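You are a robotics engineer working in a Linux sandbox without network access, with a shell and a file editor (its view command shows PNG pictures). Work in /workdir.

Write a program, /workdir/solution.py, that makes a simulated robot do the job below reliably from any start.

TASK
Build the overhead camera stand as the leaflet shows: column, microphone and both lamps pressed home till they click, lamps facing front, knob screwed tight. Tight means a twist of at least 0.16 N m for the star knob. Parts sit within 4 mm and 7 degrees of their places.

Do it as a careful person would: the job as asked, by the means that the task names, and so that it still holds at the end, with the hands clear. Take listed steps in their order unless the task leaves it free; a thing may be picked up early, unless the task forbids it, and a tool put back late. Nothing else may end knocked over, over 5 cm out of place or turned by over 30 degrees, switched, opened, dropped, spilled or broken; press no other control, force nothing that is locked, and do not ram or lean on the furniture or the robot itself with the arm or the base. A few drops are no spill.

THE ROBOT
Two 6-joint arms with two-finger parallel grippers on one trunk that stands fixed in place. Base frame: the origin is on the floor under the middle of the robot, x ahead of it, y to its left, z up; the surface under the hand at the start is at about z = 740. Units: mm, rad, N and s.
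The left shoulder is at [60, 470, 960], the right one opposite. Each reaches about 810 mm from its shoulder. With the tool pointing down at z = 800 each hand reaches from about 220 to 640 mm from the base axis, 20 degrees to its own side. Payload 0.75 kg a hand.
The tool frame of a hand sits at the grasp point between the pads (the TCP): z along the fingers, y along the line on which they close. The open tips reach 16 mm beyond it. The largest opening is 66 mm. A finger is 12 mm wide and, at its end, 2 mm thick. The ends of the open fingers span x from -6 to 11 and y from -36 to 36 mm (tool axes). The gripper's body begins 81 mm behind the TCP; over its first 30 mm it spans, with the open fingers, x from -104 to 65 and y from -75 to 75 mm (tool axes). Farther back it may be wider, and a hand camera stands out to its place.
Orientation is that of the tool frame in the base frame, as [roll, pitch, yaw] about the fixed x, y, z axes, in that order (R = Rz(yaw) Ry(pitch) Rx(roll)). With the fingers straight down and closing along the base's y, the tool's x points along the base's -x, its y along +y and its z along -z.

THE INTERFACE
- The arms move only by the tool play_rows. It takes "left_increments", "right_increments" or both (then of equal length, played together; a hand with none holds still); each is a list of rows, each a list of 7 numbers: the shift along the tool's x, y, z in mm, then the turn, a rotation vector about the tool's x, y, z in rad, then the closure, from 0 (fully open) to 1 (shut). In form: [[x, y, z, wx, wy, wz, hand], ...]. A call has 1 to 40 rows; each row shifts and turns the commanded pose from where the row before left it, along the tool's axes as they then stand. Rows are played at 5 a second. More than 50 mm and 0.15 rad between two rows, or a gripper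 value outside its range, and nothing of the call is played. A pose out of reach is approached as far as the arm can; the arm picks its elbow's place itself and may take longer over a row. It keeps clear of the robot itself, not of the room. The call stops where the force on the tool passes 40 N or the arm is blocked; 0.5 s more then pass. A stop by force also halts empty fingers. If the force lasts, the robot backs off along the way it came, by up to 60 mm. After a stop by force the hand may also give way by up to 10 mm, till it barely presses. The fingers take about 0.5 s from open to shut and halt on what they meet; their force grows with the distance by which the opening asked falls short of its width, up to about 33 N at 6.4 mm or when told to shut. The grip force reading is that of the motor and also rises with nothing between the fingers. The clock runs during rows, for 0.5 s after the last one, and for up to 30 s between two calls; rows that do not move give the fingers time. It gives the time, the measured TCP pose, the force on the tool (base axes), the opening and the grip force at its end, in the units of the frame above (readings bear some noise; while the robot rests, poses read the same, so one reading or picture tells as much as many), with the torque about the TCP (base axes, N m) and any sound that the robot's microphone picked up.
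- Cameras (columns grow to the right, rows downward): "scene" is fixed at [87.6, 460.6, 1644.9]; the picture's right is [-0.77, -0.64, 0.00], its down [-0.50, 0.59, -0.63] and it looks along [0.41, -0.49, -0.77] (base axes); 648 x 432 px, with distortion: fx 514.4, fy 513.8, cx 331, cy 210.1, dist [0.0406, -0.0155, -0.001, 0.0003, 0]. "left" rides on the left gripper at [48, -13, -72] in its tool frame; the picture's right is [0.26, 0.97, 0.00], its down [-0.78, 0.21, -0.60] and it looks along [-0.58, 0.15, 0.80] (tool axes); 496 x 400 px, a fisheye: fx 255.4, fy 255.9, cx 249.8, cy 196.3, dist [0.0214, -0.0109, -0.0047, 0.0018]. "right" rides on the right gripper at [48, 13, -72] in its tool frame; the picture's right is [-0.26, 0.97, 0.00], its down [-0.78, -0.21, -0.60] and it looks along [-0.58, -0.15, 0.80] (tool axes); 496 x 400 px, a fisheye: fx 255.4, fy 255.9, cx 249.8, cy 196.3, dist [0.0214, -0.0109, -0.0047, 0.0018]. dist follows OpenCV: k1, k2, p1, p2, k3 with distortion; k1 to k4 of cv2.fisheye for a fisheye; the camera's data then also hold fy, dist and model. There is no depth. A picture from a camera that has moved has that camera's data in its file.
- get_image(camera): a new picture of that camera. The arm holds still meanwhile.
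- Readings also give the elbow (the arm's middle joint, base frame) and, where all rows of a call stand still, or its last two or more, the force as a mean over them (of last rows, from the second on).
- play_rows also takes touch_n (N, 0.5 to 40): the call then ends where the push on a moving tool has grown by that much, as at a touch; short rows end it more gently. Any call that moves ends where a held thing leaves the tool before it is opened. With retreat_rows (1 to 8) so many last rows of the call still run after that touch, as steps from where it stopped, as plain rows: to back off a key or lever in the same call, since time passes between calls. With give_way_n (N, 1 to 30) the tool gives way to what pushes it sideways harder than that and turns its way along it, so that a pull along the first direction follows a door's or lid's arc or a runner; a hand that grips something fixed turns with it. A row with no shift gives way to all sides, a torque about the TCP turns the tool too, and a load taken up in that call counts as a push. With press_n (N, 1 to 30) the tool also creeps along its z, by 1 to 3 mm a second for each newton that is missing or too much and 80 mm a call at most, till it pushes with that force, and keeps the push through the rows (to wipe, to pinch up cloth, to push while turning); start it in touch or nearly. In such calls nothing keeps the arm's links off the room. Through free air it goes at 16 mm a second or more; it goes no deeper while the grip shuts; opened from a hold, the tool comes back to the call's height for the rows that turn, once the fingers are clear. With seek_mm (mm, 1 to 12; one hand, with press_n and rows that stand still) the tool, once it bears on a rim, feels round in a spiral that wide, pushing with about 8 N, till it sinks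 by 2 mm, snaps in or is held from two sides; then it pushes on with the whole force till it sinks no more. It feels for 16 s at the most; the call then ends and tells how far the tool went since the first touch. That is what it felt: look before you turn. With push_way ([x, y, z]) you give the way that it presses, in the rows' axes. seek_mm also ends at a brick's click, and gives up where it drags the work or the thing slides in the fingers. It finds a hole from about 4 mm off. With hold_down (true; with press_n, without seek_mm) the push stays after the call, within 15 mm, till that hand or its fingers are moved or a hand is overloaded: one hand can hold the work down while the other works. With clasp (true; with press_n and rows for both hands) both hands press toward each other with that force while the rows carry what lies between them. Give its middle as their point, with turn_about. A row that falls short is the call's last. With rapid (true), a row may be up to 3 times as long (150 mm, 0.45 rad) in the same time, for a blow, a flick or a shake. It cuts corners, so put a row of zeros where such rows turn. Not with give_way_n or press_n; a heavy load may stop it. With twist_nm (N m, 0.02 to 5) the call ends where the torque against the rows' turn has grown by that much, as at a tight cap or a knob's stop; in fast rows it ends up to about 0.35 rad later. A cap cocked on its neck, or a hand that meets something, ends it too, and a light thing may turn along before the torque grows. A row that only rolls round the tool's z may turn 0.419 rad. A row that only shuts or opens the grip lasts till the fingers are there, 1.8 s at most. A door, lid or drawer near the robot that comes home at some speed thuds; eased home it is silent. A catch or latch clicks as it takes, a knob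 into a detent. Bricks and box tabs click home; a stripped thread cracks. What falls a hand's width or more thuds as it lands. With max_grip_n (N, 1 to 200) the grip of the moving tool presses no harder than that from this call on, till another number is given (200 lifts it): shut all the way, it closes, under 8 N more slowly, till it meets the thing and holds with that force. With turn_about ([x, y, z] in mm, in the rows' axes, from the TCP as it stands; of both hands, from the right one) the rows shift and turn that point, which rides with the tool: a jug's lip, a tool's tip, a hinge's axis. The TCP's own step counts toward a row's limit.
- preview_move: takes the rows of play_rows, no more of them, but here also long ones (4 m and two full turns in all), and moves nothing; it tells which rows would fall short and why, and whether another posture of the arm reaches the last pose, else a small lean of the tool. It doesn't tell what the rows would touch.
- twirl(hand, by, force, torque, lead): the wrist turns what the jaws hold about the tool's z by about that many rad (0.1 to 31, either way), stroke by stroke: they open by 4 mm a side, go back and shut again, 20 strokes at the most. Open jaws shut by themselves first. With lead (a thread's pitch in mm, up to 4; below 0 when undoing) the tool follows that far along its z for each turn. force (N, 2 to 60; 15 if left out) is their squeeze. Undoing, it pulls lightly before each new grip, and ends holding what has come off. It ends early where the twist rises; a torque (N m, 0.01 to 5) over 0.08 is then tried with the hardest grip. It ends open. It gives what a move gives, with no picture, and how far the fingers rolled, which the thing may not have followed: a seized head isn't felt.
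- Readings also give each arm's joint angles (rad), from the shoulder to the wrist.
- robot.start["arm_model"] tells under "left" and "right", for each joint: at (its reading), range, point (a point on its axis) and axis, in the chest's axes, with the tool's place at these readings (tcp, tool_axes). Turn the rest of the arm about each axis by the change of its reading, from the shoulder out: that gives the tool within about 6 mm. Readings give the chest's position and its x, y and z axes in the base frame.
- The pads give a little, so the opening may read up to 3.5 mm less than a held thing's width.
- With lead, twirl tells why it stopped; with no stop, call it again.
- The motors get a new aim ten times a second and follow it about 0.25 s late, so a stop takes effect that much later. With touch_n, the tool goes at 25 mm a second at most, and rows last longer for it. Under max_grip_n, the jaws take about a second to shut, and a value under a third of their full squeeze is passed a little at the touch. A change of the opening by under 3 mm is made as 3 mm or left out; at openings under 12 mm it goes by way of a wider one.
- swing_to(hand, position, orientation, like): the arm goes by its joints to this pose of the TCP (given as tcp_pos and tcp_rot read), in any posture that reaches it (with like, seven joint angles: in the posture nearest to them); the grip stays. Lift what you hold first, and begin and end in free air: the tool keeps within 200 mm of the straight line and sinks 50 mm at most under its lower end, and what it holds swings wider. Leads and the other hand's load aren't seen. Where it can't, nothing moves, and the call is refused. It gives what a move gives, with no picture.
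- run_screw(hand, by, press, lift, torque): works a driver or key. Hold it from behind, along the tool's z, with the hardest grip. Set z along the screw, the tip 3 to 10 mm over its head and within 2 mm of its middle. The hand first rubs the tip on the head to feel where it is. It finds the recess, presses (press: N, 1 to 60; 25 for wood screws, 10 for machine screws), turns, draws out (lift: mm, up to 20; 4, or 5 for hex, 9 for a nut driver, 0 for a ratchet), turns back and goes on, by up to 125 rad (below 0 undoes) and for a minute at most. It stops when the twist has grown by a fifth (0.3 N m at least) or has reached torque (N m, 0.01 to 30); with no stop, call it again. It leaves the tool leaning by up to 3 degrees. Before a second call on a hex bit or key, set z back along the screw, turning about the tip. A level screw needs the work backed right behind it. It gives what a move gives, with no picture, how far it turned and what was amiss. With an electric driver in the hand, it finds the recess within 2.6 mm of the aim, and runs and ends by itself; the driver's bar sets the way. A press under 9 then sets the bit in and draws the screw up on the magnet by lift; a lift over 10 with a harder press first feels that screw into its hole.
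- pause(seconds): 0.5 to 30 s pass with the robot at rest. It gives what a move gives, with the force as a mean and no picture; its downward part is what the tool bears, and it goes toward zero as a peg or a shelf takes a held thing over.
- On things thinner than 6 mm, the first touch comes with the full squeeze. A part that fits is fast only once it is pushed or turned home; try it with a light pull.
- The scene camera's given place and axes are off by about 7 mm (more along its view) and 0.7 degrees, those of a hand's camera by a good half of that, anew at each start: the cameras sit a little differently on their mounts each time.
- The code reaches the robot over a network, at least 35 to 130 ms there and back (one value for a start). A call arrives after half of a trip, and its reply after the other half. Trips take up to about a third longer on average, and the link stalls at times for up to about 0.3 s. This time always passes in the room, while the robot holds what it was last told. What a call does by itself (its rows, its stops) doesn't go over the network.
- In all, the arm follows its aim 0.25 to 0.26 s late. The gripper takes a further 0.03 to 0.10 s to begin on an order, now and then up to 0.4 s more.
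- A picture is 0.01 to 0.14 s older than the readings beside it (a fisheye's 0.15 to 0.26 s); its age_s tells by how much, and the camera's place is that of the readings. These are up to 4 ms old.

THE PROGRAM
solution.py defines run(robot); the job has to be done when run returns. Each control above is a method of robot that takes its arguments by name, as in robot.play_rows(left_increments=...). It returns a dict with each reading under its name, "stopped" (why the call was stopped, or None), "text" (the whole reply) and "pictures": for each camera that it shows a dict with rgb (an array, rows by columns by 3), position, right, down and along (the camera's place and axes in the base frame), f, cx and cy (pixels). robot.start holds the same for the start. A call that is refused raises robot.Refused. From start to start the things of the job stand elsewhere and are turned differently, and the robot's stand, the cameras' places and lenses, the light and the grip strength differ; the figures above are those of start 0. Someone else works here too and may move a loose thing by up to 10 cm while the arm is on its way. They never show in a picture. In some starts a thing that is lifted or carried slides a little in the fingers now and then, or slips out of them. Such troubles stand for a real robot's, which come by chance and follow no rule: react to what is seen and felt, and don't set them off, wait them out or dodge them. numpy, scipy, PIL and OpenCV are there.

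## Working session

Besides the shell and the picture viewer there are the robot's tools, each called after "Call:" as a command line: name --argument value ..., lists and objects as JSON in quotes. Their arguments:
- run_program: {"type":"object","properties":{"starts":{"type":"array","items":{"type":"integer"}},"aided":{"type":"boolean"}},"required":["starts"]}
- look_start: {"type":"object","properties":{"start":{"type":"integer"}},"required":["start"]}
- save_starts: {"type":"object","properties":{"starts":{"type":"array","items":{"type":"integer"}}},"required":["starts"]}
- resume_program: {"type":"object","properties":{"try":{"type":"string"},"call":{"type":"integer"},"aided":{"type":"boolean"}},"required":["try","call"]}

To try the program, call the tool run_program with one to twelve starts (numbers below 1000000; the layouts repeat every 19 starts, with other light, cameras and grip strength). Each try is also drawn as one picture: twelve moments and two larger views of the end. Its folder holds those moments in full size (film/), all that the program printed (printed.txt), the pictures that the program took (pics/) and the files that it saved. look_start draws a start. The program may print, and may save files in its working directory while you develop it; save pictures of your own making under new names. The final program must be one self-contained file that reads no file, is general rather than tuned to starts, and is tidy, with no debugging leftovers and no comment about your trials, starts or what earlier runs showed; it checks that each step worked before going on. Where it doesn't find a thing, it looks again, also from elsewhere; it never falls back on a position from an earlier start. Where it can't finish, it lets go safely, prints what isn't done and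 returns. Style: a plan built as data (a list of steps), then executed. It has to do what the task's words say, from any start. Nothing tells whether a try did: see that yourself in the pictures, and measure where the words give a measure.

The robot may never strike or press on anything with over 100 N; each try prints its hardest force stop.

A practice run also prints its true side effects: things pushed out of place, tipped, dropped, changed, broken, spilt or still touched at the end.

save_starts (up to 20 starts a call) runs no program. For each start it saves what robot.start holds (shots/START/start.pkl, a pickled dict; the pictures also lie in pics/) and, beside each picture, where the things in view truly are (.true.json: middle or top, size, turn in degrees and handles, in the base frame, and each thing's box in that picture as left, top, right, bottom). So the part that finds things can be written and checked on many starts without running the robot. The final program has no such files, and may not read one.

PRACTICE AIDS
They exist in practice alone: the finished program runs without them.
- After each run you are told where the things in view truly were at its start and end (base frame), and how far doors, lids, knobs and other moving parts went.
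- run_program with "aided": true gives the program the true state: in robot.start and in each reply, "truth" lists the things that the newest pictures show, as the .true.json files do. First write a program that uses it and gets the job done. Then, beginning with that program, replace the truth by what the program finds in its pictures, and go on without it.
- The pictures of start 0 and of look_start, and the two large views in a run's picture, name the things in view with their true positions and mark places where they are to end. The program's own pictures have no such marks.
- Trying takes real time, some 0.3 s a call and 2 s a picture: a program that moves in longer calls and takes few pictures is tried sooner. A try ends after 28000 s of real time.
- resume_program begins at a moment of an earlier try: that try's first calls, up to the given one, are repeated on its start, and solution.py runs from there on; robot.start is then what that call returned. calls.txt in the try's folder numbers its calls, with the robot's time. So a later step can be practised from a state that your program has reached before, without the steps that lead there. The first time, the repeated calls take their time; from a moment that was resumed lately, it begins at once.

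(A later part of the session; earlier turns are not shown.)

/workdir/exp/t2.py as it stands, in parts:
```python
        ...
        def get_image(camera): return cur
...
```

Call:
run_program --starts '[115,116,117,118,119,120,121,122,123,124,125,126]'

```text
start 115: the program ran to its end; ended at 1033 s after 496 calls; force stops 0; side effects: none; picture: runs/040_start115/film.png
truly, at the start (base frame, mm): camera stand base middle [544.0, -27.0, 766.0], turned -80.0 degrees; battery pack middle [610.0, -341.0, 781.0], turned -91.0 degrees; short spacer middle [639.0, 212.0, 769.0], turned -84.0 degrees; lamp bar middle [552.0, 274.0, 779.0], turned -84.0 degrees; long spacer middle [632.0, 282.0, 778.0], turned -84.0 degrees; camera boom middle [533.0, -190.0, 781.0], turned -91.0 degrees; counterweight middle [359.0, -348.0, 752.0], turned -3.0 degrees; small camera middle [450.0, -328.0, 766.0], turned -91.0 degrees; square column middle [625.0, 351.0, 824.0], turned -84.0 degrees; little lamp middle [468.0, 310.0, 776.0], turned -84.0 degrees; little lamp middle [477.0, 221.0, 776.0], turned -84.0 degrees; star knob middle [521.0, -270.0, 771.0], turned -91.0 degrees; microphone middle [530.0, -345.0, 781.0], turned -91.0 degrees; boom parts board middle [526.0, -270.0, 753.0], turned -91.0 degrees
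truly, at the end (base frame, mm): camera stand base middle [395.0, -45.0, 766.0], turned -91.0 degrees; battery pack middle [349.0, -92.0, 795.0], turned -90.0 degrees; short spacer middle [415.0, -46.0, 803.0], turned 179.0 degrees; lamp bar middle [416.0, -45.0, 827.0], turned -90.0 degrees; long spacer middle [416.0, -46.0, 860.0], turned 180.0 degrees; camera boom middle [387.0, -45.0, 895.0], turned -90.0 degrees; counterweight middle [476.0, -46.0, 904.0], turned 62.0 degrees; square column middle [415.0, -46.0, 838.0], turned 180.0 degrees; little lamp middle [416.0, 33.0, 844.0], turned -91.0 degrees; little lamp middle [415.0, -123.0, 844.0], turned -90.0 degrees; star knob middle [415.0, -46.0, 920.0], turned -54.0 degrees; microphone middle [361.0, -45.0, 914.0], turned -46.0 degrees; boom parts board middle [526.0, -270.0, 753.0], turned -91.0 degrees; column parts board middle [547.0, 273.0, 753.0], turned -84.0 degrees
All is done.

start 116: the program ran to its end; ended at 1048 s after 484 calls; force stops 0; side effects: none; picture: runs/040_start116/film.png
truly, at the start (base frame, mm): camera stand base middle [441.0, -59.0, 766.0], turned -91.0 degrees; battery pack middle [380.0, -487.0, 777.0], turned 172.0 degrees; short spacer middle [549.0, 130.0, 769.0], turned -80.0 degrees; lamp bar middle [458.0, 185.0, 779.0], turned -80.0 degrees; long spacer middle [537.0, 199.0, 778.0], turned -80.0 degrees; camera boom middle [421.0, -240.0, 781.0], turned -90.0 degrees; counterweight middle [520.0, -481.0, 752.0], turned -69.0 degrees; small camera middle [340.0, -380.0, 766.0], turned -90.0 degrees; square column middle [525.0, 268.0, 824.0], turned -80.0 degrees; little lamp middle [371.0, 216.0, 776.0], turned -80.0 degrees; little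 lamp middle [387.0, 127.0, 776.0], turned -80.0 degrees; star knob middle [410.0, -320.0, 771.0], turned -90.0 degrees; microphone middle [420.0, -395.0, 781.0], turned -90.0 degrees; boom parts board middle [415.0, -320.0, 753.0], turned -90.0 degrees; column parts board middle [453.0, 184.0, 753.0], turned -80.0 degrees; leaflet middle [735.0, -357.0, 873.0], turned -78.0 degrees
truly, at the end (base frame, mm): camera stand base middle [357.0, -63.0, 766.0], turned -90.0 degrees; battery pack middle [313.0, -111.0, 795.0], turned -90.0 degrees; short spacer middle [377.0, -63.0, 803.0], turned -90.0 degrees; lamp bar middle [377.0, -63.0, 827.0], turned -90.0 degrees; long spacer middle [377.0, -63.0, 860.0], turned -90.0 degrees; camera boom middle [348.0, -62.0, 895.0], turned -90.0 degrees; counterweight middle [436.0, -63.0, 904.0], turned -13.0 degrees; small camera middle [265.0, -62.0, 893.0], turned -90.0 degrees; square column middle [377.0, -63.0, 838.0], turned 180.0 degrees; little lamp middle [377.0, 15.0, 844.0], turned -90.0 degrees; little lamp middle [377.0, -141.0, 844.0], turned -91.0 degrees; star knob middle [377.0, -63.0, 920.0], turned -69.0 degrees; microphone middle [322.0, -62.0, 914.0], turned -45.0 degrees; boom parts board middle [414.0, -321.0, 753.0], turned -90.0 degrees; column parts board middle [453.0, 184.0, 753.0], turned -80.0 degrees
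All is done.

start 117: the program ran to its end; ended at 898 s after 459 calls; force stops 0; side effects: none; picture: runs/040_start117/film.png
truly, at the start (base frame, mm): camera stand base middle [503.0, 17.0, 766.0], turned -90.0 degrees; battery pack middle [528.0, -388.0, 777.0], turned 151.0 degrees; short spacer middle [550.0, 210.0, 769.0], turned -90.0 degrees; lamp bar middle [470.0, 280.0, 779.0], turned -90.0 degrees; long spacer middle [623.0, 417.0, 760.0], turned -61.0 degrees; camera boom middle [471.0, -140.0, 781.0], turned -90.0 degrees; counterweight middle [528.0, -293.0, 770.0], turned -63.0 degrees; small camera middle [390.0, -280.0, 766.0], turned -90.0 degrees; square column middle [550.0, 350.0, 824.0], turned -90.0 degrees; little lamp middle [390.0, 325.0, 776.0], turned -90.0 degrees; little lamp middle [390.0, 235.0, 776.0], turned -90.0 degrees; star knob middle [460.0, -220.0, 771.0], turned -90.0 degrees; microphone middle [470.0, -295.0, 781.0], turned -90.0 degrees; column parts board middle [465.0, 280.0, 753.0], turned -90.0 degrees; boom parts board middle [465.0, -220.0, 753.0], turned -90.0 degrees
truly, at the end (base frame, mm): camera stand base middle [348.0, 30.0, 766.0], turned -91.0 degrees; battery pack middle [304.0, -17.0, 795.0], turned -90.0 degrees; lamp bar middle [368.0, 30.0, 827.0], turned -91.0 degrees; long spacer middle [369.0, 29.0, 860.0], turned 179.0 degrees; camera boom middle [339.0, 30.0, 895.0], turned -91.0 degrees; counterweight middle [429.0, 29.0, 904.0], turned -39.0 degrees; small camera middle [257.0, 31.0, 893.0], turned -91.0 degrees; little lamp middle [369.0, 108.0, 844.0], turned -90.0 degrees; little lamp middle [367.0, -48.0, 844.0], turned -90.0 degrees; star knob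 middle [368.0, 30.0, 920.0], turned -69.0 degrees; microphone middle [313.0, 30.0, 914.0], turned -45.0 degrees; column parts board middle [465.0, 280.0, 753.0], turned -90.0 degrees; boom parts board middle [465.0, -220.0, 753.0], turned -90.0 degrees; blue drape middle [665.0, 613.0, 758.0], its own corners [[631.0, 626.0, 741.0], [566.0, 553.0, 759.0], [724.0, 601.0, 741.0], [685.0, 697.0, 741.0]], 28% lying open
All is done.

start 118: the program ran to its end; ended at 988 s after 477 calls; force stops 0; side effects: none; picture: runs/040_start118/film.png
truly, at the start (base frame, mm): camera stand base middle [510.0, -80.0, 766.0], turned -83.0 degrees; battery pack middle [550.0, -390.0, 781.0], turned -90.0 degrees; short spacer middle [568.0, 126.0, 769.0], turned -83.0 degrees; lamp bar middle [481.0, 186.0, 779.0], turned -83.0 degrees; long spacer middle [560.0, 196.0, 778.0], turned -83.0 degrees; camera boom middle [471.0, -240.0, 781.0], turned -90.0 degrees; counterweight middle [514.0, -463.0, 760.0], turned 107.0 degrees; small camera middle [390.0, -380.0, 766.0], turned -90.0 degrees; square column middle [552.0, 265.0, 824.0], turned -83.0 degrees; little lamp middle [396.0, 222.0, 776.0], turned -83.0 degrees; little lamp middle [406.0, 132.0, 776.0], turned -83.0 degrees; star knob middle [460.0, -320.0, 771.0], turned -90.0 degrees; microphone middle [450.0, -364.0, 768.0], turned 173.0 degrees; boom parts board middle [465.0, -320.0, 753.0], turned -90.0 degrees; column parts board middle [476.0, 186.0, 753.0], turned -83.0 degrees; leaflet middle [775.0, -346.0, 873.0], turned -71.0 degrees
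truly, at the end (base frame, mm): camera stand base middle [353.0, -76.0, 766.0], turned -90.0 degrees; battery pack middle [308.0, -124.0, 795.0], turned -90.0 degrees; short spacer middle [373.0, -76.0, 803.0], turned -179.0 degrees; lamp bar middle [373.0, -76.0, 827.0], turned -89.0 degrees; long spacer middle [373.0, -76.0, 860.0], turned -89.0 degrees; camera boom middle [344.0, -77.0, 895.0], turned -88.0 degrees; counterweight middle [432.0, -75.0, 904.0], turned -147.0 degrees; small camera middle [262.0, -80.0, 893.0], turned -88.0 degrees; square column middle [373.0, -76.0, 838.0], turned -179.0 degrees; little lamp middle [371.0, 2.0, 844.0], turned -90.0 degrees; little lamp middle [374.0, -154.0, 844.0], turned -89.0 degrees; star knob middle [373.0, -76.0, 920.0], turned -53.0 degrees; microphone middle [318.0, -78.0, 914.0], turned 176.0 degrees; boom parts board middle [465.0, -320.0, 753.0], turned -90.0 degrees; column parts board middle [476.0, 186.0, 753.0], turned -83.0 degrees
All is done.

start 119: the program ran to its end; ended at 1031 s after 482 calls; force stops 0; side effects: none; picture: runs/040_start119/film.png
truly, at the start (base frame, mm): camera stand base middle [479.0, -48.0, 766.0], turned -92.0 degrees; battery pack middle [513.0, -431.0, 777.0], turned 66.0 degrees; short spacer middle [548.0, 164.0, 769.0], turned -91.0 degrees; lamp bar middle [469.0, 235.0, 779.0], turned -91.0 degrees; long spacer middle [549.0, 234.0, 778.0], turned -91.0 degrees; camera boom middle [421.0, -190.0, 781.0], turned -90.0 degrees; counterweight middle [507.0, -317.0, 770.0], turned -178.0 degrees; small camera middle [340.0, -330.0, 766.0], turned -90.0 degrees; square column middle [549.0, 304.0, 824.0], turned -91.0 degrees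; little lamp middle [389.0, 281.0, 776.0], turned -91.0 degrees; little lamp middle [388.0, 191.0, 776.0], turned -91.0 degrees; star knob middle [410.0, -270.0, 771.0], turned -90.0 degrees; microphone middle [436.0, -331.0, 768.0], turned -73.0 degrees; boom parts board middle [415.0, -270.0, 753.0], turned -90.0 degrees; column parts board middle [464.0, 235.0, 753.0], turned -91.0 degrees; leaflet middle [735.0, -282.0, 873.0], turned -82.0 degrees
truly, at the end (base frame, mm): camera stand base middle [341.0, -34.0, 766.0], turned -89.0 degrees; battery pack middle [297.0, -83.0, 795.0], turned 91.0 degrees; short spacer middle [361.0, -34.0, 803.0], turned -180.0 degrees; lamp bar middle [361.0, -34.0, 827.0], turned -90.0 degrees; long spacer middle [361.0, -34.0, 860.0], turned -180.0 degrees; camera boom middle [332.0, -34.0, 895.0], turned -89.0 degrees; counterweight middle [421.0, -33.0, 905.0], turned -162.0 degrees; small camera middle [249.0, -36.0, 892.0], turned -89.0 degrees; square column middle [361.0, -34.0, 838.0], turned -180.0 degrees; little lamp middle [361.0, 44.0, 844.0], turned -90.0 degrees; little lamp middle [361.0, -112.0, 844.0], turned -89.0 degrees; star knob middle [361.0, -34.0, 920.0], turned -54.0 degrees; microphone middle [305.0, -35.0, 914.0], turned -51.0 degrees; boom parts board middle [415.0, -270.0, 753.0], turned -90.0 degrees; blue drape middle [614.0, 564.0, 758.0], its own corners [[581.0, 577.0, 741.0], [516.0, 503.0, 759.0], [674.0, 552.0, 741.0], [634.0, 647.0, 741.0]], 28% lying open; column parts board middle [464.0, 235.0, 753.0], turned -91.0 degrees
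All is done.

start 120: the program ran to its end; ended at 1031 s after 489 calls; force stops 0; side effects: none; picture: runs/040_start120/film.png
truly, at the start (base frame, mm): camera stand base middle [523.0, -67.0, 766.0], turned -95.0 degrees; battery pack middle [481.0, -488.0, 777.0], turned -2.0 degrees; short spacer middle [563.0, 121.0, 769.0], turned -102.0 degrees; lamp bar middle [498.0, 206.0, 779.0], turned -102.0 degrees; long spacer middle [577.0, 190.0, 778.0], turned -102.0 degrees; camera boom middle [471.0, -240.0, 781.0], turned -90.0 degrees; counterweight middle [564.0, -473.0, 752.0], turned 131.0 degrees; small camera middle [390.0, -380.0, 766.0], turned -90.0 degrees; square column middle [591.0, 258.0, 824.0], turned -102.0 degrees; little lamp middle [429.0, 266.0, 776.0], turned -102.0 degrees; little lamp middle [411.0, 178.0, 776.0], turned -102.0 degrees; star knob middle [460.0, -320.0, 771.0], turned -90.0 degrees; microphone middle [483.0, -387.0, 768.0], turned 115.0 degrees; boom parts board middle [465.0, -320.0, 753.0], turned -90.0 degrees; column parts board middle [493.0, 207.0, 753.0], turned -102.0 degrees
truly, at the end (base frame, mm): camera stand base middle [340.0, -39.0, 766.0], turned -88.0 degrees; battery pack middle [297.0, -89.0, 795.0], turned 93.0 degrees; short spacer middle [361.0, -38.0, 803.0], turned -179.0 degrees; lamp bar middle [360.0, -38.0, 827.0], turned -89.0 degrees; long spacer middle [361.0, -39.0, 860.0], turned -179.0 degrees; camera boom middle [331.0, -40.0, 895.0], turned -88.0 degrees; counterweight middle [420.0, -37.0, 904.0], turned 83.0 degrees; small camera middle [248.0, -43.0, 892.0], turned -88.0 degrees; square column middle [360.0, -39.0, 838.0], turned -179.0 degrees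; little lamp middle [358.0, 40.0, 844.0], turned -88.0 degrees; little lamp middle [362.0, -116.0, 844.0], turned -89.0 degrees; star knob middle [360.0, -39.0, 920.0], turned -54.0 degrees; microphone middle [305.0, -40.0, 914.0], turned -116.0 degrees; boom parts board middle [464.0, -321.0, 753.0], turned -90.0 degrees; blue drape middle [665.0, 513.0, 758.0], its own corners [[631.0, 526.0, 741.0], [566.0, 453.0, 759.0], [724.0, 501.0, 741.0], [685.0, 597.0, 741.0]], 28% lying open; column parts board middle [494.0, 207.0, 753.0], turned -102.0 degrees
Trouble: the camera slipped out
All is done.

start 121: the program ran to its end; ended at 999 s after 482 calls; force stops 0; side effects: none; picture: runs/040_start121/film.png
truly, at the start (base frame, mm): camera stand base middle [470.0, -139.0, 766.0], turned -83.0 degrees; battery pack middle [500.0, -440.0, 781.0], turned -90.0 degrees; short spacer middle [536.0, 65.0, 769.0], turned -93.0 degrees; lamp bar middle [460.0, 139.0, 779.0], turned -93.0 degrees; long spacer middle [540.0, 135.0, 778.0], turned -93.0 degrees; camera boom middle [421.0, -290.0, 781.0], turned -90.0 degrees; counterweight middle [484.0, -528.0, 757.0], turned 159.0 degrees; small camera middle [340.0, -430.0, 766.0], turned -90.0 degrees; square column middle [543.0, 205.0, 824.0], turned -93.0 degrees; little lamp middle [382.0, 187.0, 776.0], turned -93.0 degrees; little lamp middle [378.0, 97.0, 776.0], turned -93.0 degrees; star knob middle [410.0, -370.0, 771.0], turned -90.0 degrees; microphone middle [419.0, -417.0, 768.0], turned -27.0 degrees; boom parts board middle [415.0, -370.0, 753.0], turned -90.0 degrees; column parts board middle [455.0, 139.0, 753.0], turned -93.0 degrees; leaflet middle [736.0, -398.0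, 873.0], turned -70.0 degrees
truly, at the end (base frame, mm): camera stand base middle [290.0, -87.0, 766.0], turned -88.0 degrees; battery pack middle [246.0, -137.0, 795.0], turned -89.0 degrees; lamp bar middle [310.0, -86.0, 827.0], turned -89.0 degrees; long spacer middle [310.0, -87.0, 860.0], turned -178.0 degrees; camera boom middle [281.0, -88.0, 895.0], turned -88.0 degrees; counterweight middle [369.0, -84.0, 904.0], turned 11.0 degrees; small camera middle [198.0, -91.0, 893.0], turned -88.0 degrees; square column middle [310.0, -86.0, 838.0], turned -179.0 degrees; little lamp middle [308.0, -8.0, 844.0], turned -90.0 degrees; little lamp middle [311.0, -164.0, 844.0], turned -89.0 degrees; star knob middle [310.0, -86.0, 920.0], turned -67.0 degrees; microphone middle [254.0, -89.0, 914.0], turned 127.0 degrees; boom parts board middle [414.0, -370.0, 753.0], turned -90.0 degrees; blue drape middle [615.0, 463.0, 758.0], its own corners [[581.0, 476.0, 741.0], [516.0, 403.0, 759.0], [674.0, 451.0, 741.0], [635.0, 547.0, 741.0]], 28% lying open
All is done.

start 122: the program ran to its end; ended at 929 s after 462 calls; force stops 0; side effects: none; picture: runs/040_start122/film.png
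truly, at the start (base frame, mm): camera stand base middle [476.0, 24.0, 766.0], turned -101.0 degrees; battery pack middle [500.0, -290.0, 781.0], turned -90.0 degrees; short spacer middle [535.0, 440.0, 751.0], turned -1.0 degrees; lamp bar middle [461.0, 277.0, 779.0], turned -87.0 degrees; long spacer middle [541.0, 280.0, 778.0], turned -87.0 degrees; camera boom middle [421.0, -140.0, 781.0], turned -90.0 degrees; counterweight middle [358.0, -371.0, 757.0], turned 180.0 degrees; small camera middle [340.0, -280.0, 766.0], turned -90.0 degrees; square column middle [538.0, 350.0, 824.0], turned -87.0 degrees; little lamp middle [379.0, 318.0, 776.0], turned -87.0 degrees; little lamp middle [383.0, 228.0, 776.0], turned -87.0 degrees; star knob middle [410.0, -220.0, 771.0], turned -90.0 degrees; microphone middle [406.0, -283.0, 768.0], turned -139.0 degrees; boom parts board middle [415.0, -220.0, 753.0], turned -90.0 degrees; column parts board middle [456.0, 276.0, 753.0], turned -87.0 degrees; leaflet middle [744.0, -194.0, 873.0], turned -98.0 degrees
truly, at the end (base frame, mm): camera stand base middle [353.0, 38.0, 766.0], turned -90.0 degrees; battery pack middle [308.0, -11.0, 795.0], turned -90.0 degrees; lamp bar middle [373.0, 38.0, 827.0], turned -90.0 degrees; long spacer middle [373.0, 37.0, 860.0], turned 180.0 degrees; camera boom middle [344.0, 38.0, 895.0], turned -91.0 degrees; counterweight middle [432.0, 36.0, 904.0], turned -21.0 degrees; small camera middle [261.0, 39.0, 893.0], turned -91.0 degrees; little lamp middle [373.0, 116.0, 844.0], turned -89.0 degrees; little lamp middle [374.0, -40.0, 844.0], turned -90.0 degrees; star knob middle [373.0, 38.0, 920.0], turned -83.0 degrees; microphone middle [318.0, 38.0, 914.0], turned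 -116.0 degrees; column parts board middle [456.0, 277.0, 753.0], turned -87.0 degrees; boom parts board middle [414.0, -220.0, 753.0], turned -90.0 degrees; blue drape middle [615.0, 613.0, 758.0], its own corners [[581.0, 626.0, 741.0], [516.0, 553.0, 759.0], [674.0, 601.0, 741.0], [635.0, 697.0, 741.0]], 28% lying open
All is done.

start 123: the program ran to its end; ended at 922 s after 461 calls; force stops 0; side effects: none; picture: runs/040_start123/film.png
truly, at the start (base frame, mm): camera stand base middle [443.0, -30.0, 766.0], turned -106.0 degrees; battery pack middle [500.0, -340.0, 781.0], turned -90.0 degrees; short spacer middle [532.0, 185.0, 769.0], turned -81.0 degrees; lamp bar middle [441.0, 241.0, 779.0], turned -81.0 degrees; long spacer middle [520.0, 254.0, 778.0], turned -81.0 degrees; camera boom middle [421.0, -190.0, 781.0], turned -90.0 degrees; counterweight middle [319.0, -412.0, 760.0], turned -55.0 degrees; small camera middle [340.0, -330.0, 766.0], turned -90.0 degrees; square column middle [509.0, 323.0, 824.0], turned -81.0 degrees; little lamp middle [355.0, 273.0, 776.0], turned -81.0 degrees; little lamp middle [370.0, 184.0, 776.0], turned -81.0 degrees; star knob middle [410.0, -270.0, 771.0], turned -90.0 degrees; microphone middle [436.0, -327.0, 768.0], turned -159.0 degrees; column parts board middle [436.0, 240.0, 753.0], turned -81.0 degrees; boom parts board middle [415.0, -270.0, 753.0], turned -90.0 degrees; leaflet middle [691.0, -227.0, 873.0], turned -90.0 degrees
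truly, at the end (base frame, mm): camera stand base middle [352.0, -24.0, 766.0], turned -99.0 degrees; battery pack middle [300.0, -65.0, 795.0], turned -99.0 degrees; lamp bar middle [372.0, -26.0, 827.0], turned -99.0 degrees; long spacer middle [372.0, -27.0, 860.0], turned -99.0 degrees; camera boom middle [343.0, -22.0, 895.0], turned -99.0 degrees; counterweight middle [430.0, -36.0, 905.0], turned 45.0 degrees; small camera middle [261.0, -8.0, 892.0], turned -99.0 degrees; square column middle [372.0, -27.0, 838.0], turned -99.0 degrees; little lamp middle [383.0, 51.0, 844.0], turned -97.0 degrees; little lamp middle [360.0, -104.0, 844.0], turned -98.0 degrees; star knob middle [372.0, -27.0, 920.0], turned -63.0 degrees; microphone middle [317.0, -18.0, 914.0], turned -114.0 degrees; boom parts board middle [415.0, -270.0, 753.0], turned -90.0 degrees; column parts board middle [436.0, 240.0, 753.0], turned -81.0 degrees; blue drape middle [614.0, 564.0, 758.0], its own corners [[581.0, 577.0, 741.0], [516.0, 503.0, 759.0], [674.0, 552.0, 741.0], [634.0, 647.0, 741.0]], 28% lying open
All is done.

start 124: the program ran to its end; ended at 1161 s after 551 calls; force stops 0; side effects: none; picture: runs/040_start124/film.png
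truly, at the start (base frame, mm): camera stand base middle [548.0, -14.0, 766.0], turned -107.0 degrees; battery pack middle [620.0, -436.0, 777.0], turned 171.0 degrees; short spacer middle [647.0, 209.0, 769.0], turned -92.0 degrees; lamp bar middle [570.0, 282.0, 779.0], turned -92.0 degrees; long spacer middle [650.0, 279.0, 778.0], turned -92.0 degrees; camera boom middle [509.0, -190.0, 781.0], turned -90.0 degrees; counterweight middle [342.0, -376.0, 757.0], turned 88.0 degrees; small camera middle [427.0, -329.0, 766.0], turned -90.0 degrees; square column middle [653.0, 349.0, 824.0], turned -92.0 degrees; little lamp middle [492.0, 330.0, 776.0], turned -92.0 degrees; little lamp middle [488.0, 240.0, 776.0], turned -92.0 degrees; star knob middle [497.0, -270.0, 771.0], turned -90.0 degrees; microphone middle [515.0, -333.0, 768.0], turned 163.0 degrees; boom parts board middle [502.0, -270.0, 753.0], turned -90.0 degrees; column parts board middle [565.0, 282.0, 753.0], turned -92.0 degrees
truly, at the end (base frame, mm): camera stand base middle [375.0, 43.0, 766.0], turned -90.0 degrees; battery pack middle [331.0, -5.0, 795.0], turned -90.0 degrees; short spacer middle [396.0, 43.0, 803.0], turned 179.0 degrees; lamp bar middle [396.0, 43.0, 827.0], turned -91.0 degrees; long spacer middle [396.0, 43.0, 860.0], turned 179.0 degrees; camera boom middle [367.0, 43.0, 895.0], turned -91.0 degrees; counterweight middle [455.0, 41.0, 904.0], turned -96.0 degrees; small camera middle [283.0, 45.0, 893.0], turned -92.0 degrees; little lamp middle [397.0, 121.0, 844.0], turned -91.0 degrees; little lamp middle [395.0, -35.0, 844.0], turned -91.0 degrees; star knob middle [395.0, 43.0, 920.0], turned -71.0 degrees; microphone middle [340.0, 44.0, 914.0], turned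 -67.0 degrees; boom parts board middle [502.0, -270.0, 753.0], turned -90.0 degrees; column parts board middle [565.0, 282.0, 753.0], turned -92.0 degrees
All is done.

start 125: the program ran to its end; ended at 1068 s after 506 calls; force stops 0; side effects: none; picture: runs/040_start125/film.png
truly, at the start (base frame, mm): camera stand base middle [478.0, 73.0, 766.0], turned -102.0 degrees; battery pack middle [414.0, -337.0, 777.0], turned 6.0 degrees; short spacer middle [543.0, 314.0, 769.0], turned -82.0 degrees; lamp bar middle [454.0, 372.0, 779.0], turned -82.0 degrees; long spacer middle [533.0, 383.0, 778.0], turned -82.0 degrees; camera boom middle [421.0, -90.0, 781.0], turned -90.0 degrees; counterweight middle [342.0, -313.0, 760.0], turned 123.0 degrees; small camera middle [340.0, -230.0, 766.0], turned -90.0 degrees; square column middle [523.0, 452.0, 824.0], turned -82.0 degrees; little lamp middle [369.0, 405.0, 776.0], turned -82.0 degrees; little lamp middle [381.0, 316.0, 776.0], turned -82.0 degrees; star knob middle [410.0, -170.0, 771.0], turned -90.0 degrees; microphone middle [420.0, -245.0, 781.0], turned -90.0 degrees; boom parts board middle [415.0, -170.0, 753.0], turned -90.0 degrees; column parts board middle [449.0, 371.0, 753.0], turned -82.0 degrees; leaflet middle [677.0, -263.0, 873.0], turned -95.0 degrees
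truly, at the end (base frame, mm): camera stand base middle [316.0, 76.0, 766.0], turned -98.0 degrees; battery pack middle [266.0, 35.0, 795.0], turned 83.0 degrees; short spacer middle [336.0, 74.0, 803.0], turned -98.0 degrees; lamp bar middle [336.0, 74.0, 827.0], turned -98.0 degrees; long spacer middle [337.0, 73.0, 860.0], turned -98.0 degrees; camera boom middle [308.0, 78.0, 895.0], turned -98.0 degrees; counterweight middle [396.0, 65.0, 904.0], turned -80.0 degrees; small camera middle [225.0, 88.0, 893.0], turned -98.0 degrees; little lamp middle [347.0, 151.0, 844.0], turned -98.0 degrees; little lamp middle [325.0, -4.0, 844.0], turned -98.0 degrees; star knob middle [336.0, 73.0, 920.0], turned -108.0 degrees; microphone middle [282.0, 81.0, 914.0], turned -68.0 degrees; column parts board middle [449.0, 371.0, 753.0], turned -82.0 degrees; blue drape middle [615.0, 663.0, 758.0], its own corners [[581.0, 676.0, 741.0], [516.0, 603.0, 759.0], [674.0, 651.0, 741.0], [635.0, 747.0, 741.0]], 28% lying open; boom parts board middle [415.0, -170.0, 753.0], turned -90.0 degrees
Trouble: the lamp bar slipped out
All is done.

start 126: the program ran to its end; ended at 938 s after 463 calls; force stops 0; side effects: none; picture: runs/040_start126/film.png
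truly, at the start (base frame, mm): camera stand base middle [478.0, 91.0, 766.0], turned -81.0 degrees; battery pack middle [500.0, -240.0, 781.0], turned -90.0 degrees; short spacer middle [515.0, 297.0, 769.0], turned -85.0 degrees; lamp bar middle [430.0, 360.0, 779.0], turned -85.0 degrees; camera boom middle [421.0, -90.0, 781.0], turned -90.0 degrees; counterweight middle [459.0, -339.0, 752.0], turned -123.0 degrees; small camera middle [340.0, -230.0, 766.0], turned -90.0 degrees; square column middle [503.0, 437.0, 824.0], turned -85.0 degrees; little lamp middle [346.0, 398.0, 776.0], turned -85.0 degrees; little lamp middle [354.0, 308.0, 776.0], turned -85.0 degrees; star knob middle [410.0, -170.0, 771.0], turned -90.0 degrees; microphone middle [436.0, -248.0, 768.0], turned -84.0 degrees; column parts board middle [425.0, 360.0, 753.0], turned -85.0 degrees; boom parts board middle [415.0, -170.0, 753.0], turned -90.0 degrees
truly, at the end (base frame, mm): camera stand base middle [304.0, 62.0, 766.0], turned -91.0 degrees; battery pack middle [258.0, 14.0, 795.0], turned -90.0 degrees; short spacer middle [324.0, 62.0, 803.0], turned 179.0 degrees; lamp bar middle [324.0, 62.0, 827.0], turned -91.0 degrees; long spacer middle [324.0, 62.0, 860.0], turned 179.0 degrees; camera boom middle [295.0, 63.0, 895.0], turned -91.0 degrees; counterweight middle [383.0, 61.0, 905.0], turned -105.0 degrees; small camera middle [213.0, 65.0, 892.0], turned -91.0 degrees; little lamp middle [325.0, 140.0, 844.0], turned -91.0 degrees; little lamp middle [323.0, -16.0, 844.0], turned -90.0 degrees; star knob middle [324.0, 62.0, 920.0], turned -86.0 degrees; microphone middle [269.0, 63.0, 914.0], turned -159.0 degrees; column parts board middle [425.0, 360.0, 753.0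], turned -85.0 degrees; blue drape middle [615.0, 663.0, 758.0], its own corners [[581.0, 676.0, 741.0], [516.0, 603.0, 759.0], [674.0, 651.0, 741.0], [635.0, 747.0, 741.0]], 28% lying open; boom parts board middle [414.0, -170.0, 753.0], turned -90.0 degrees
All is done.
```

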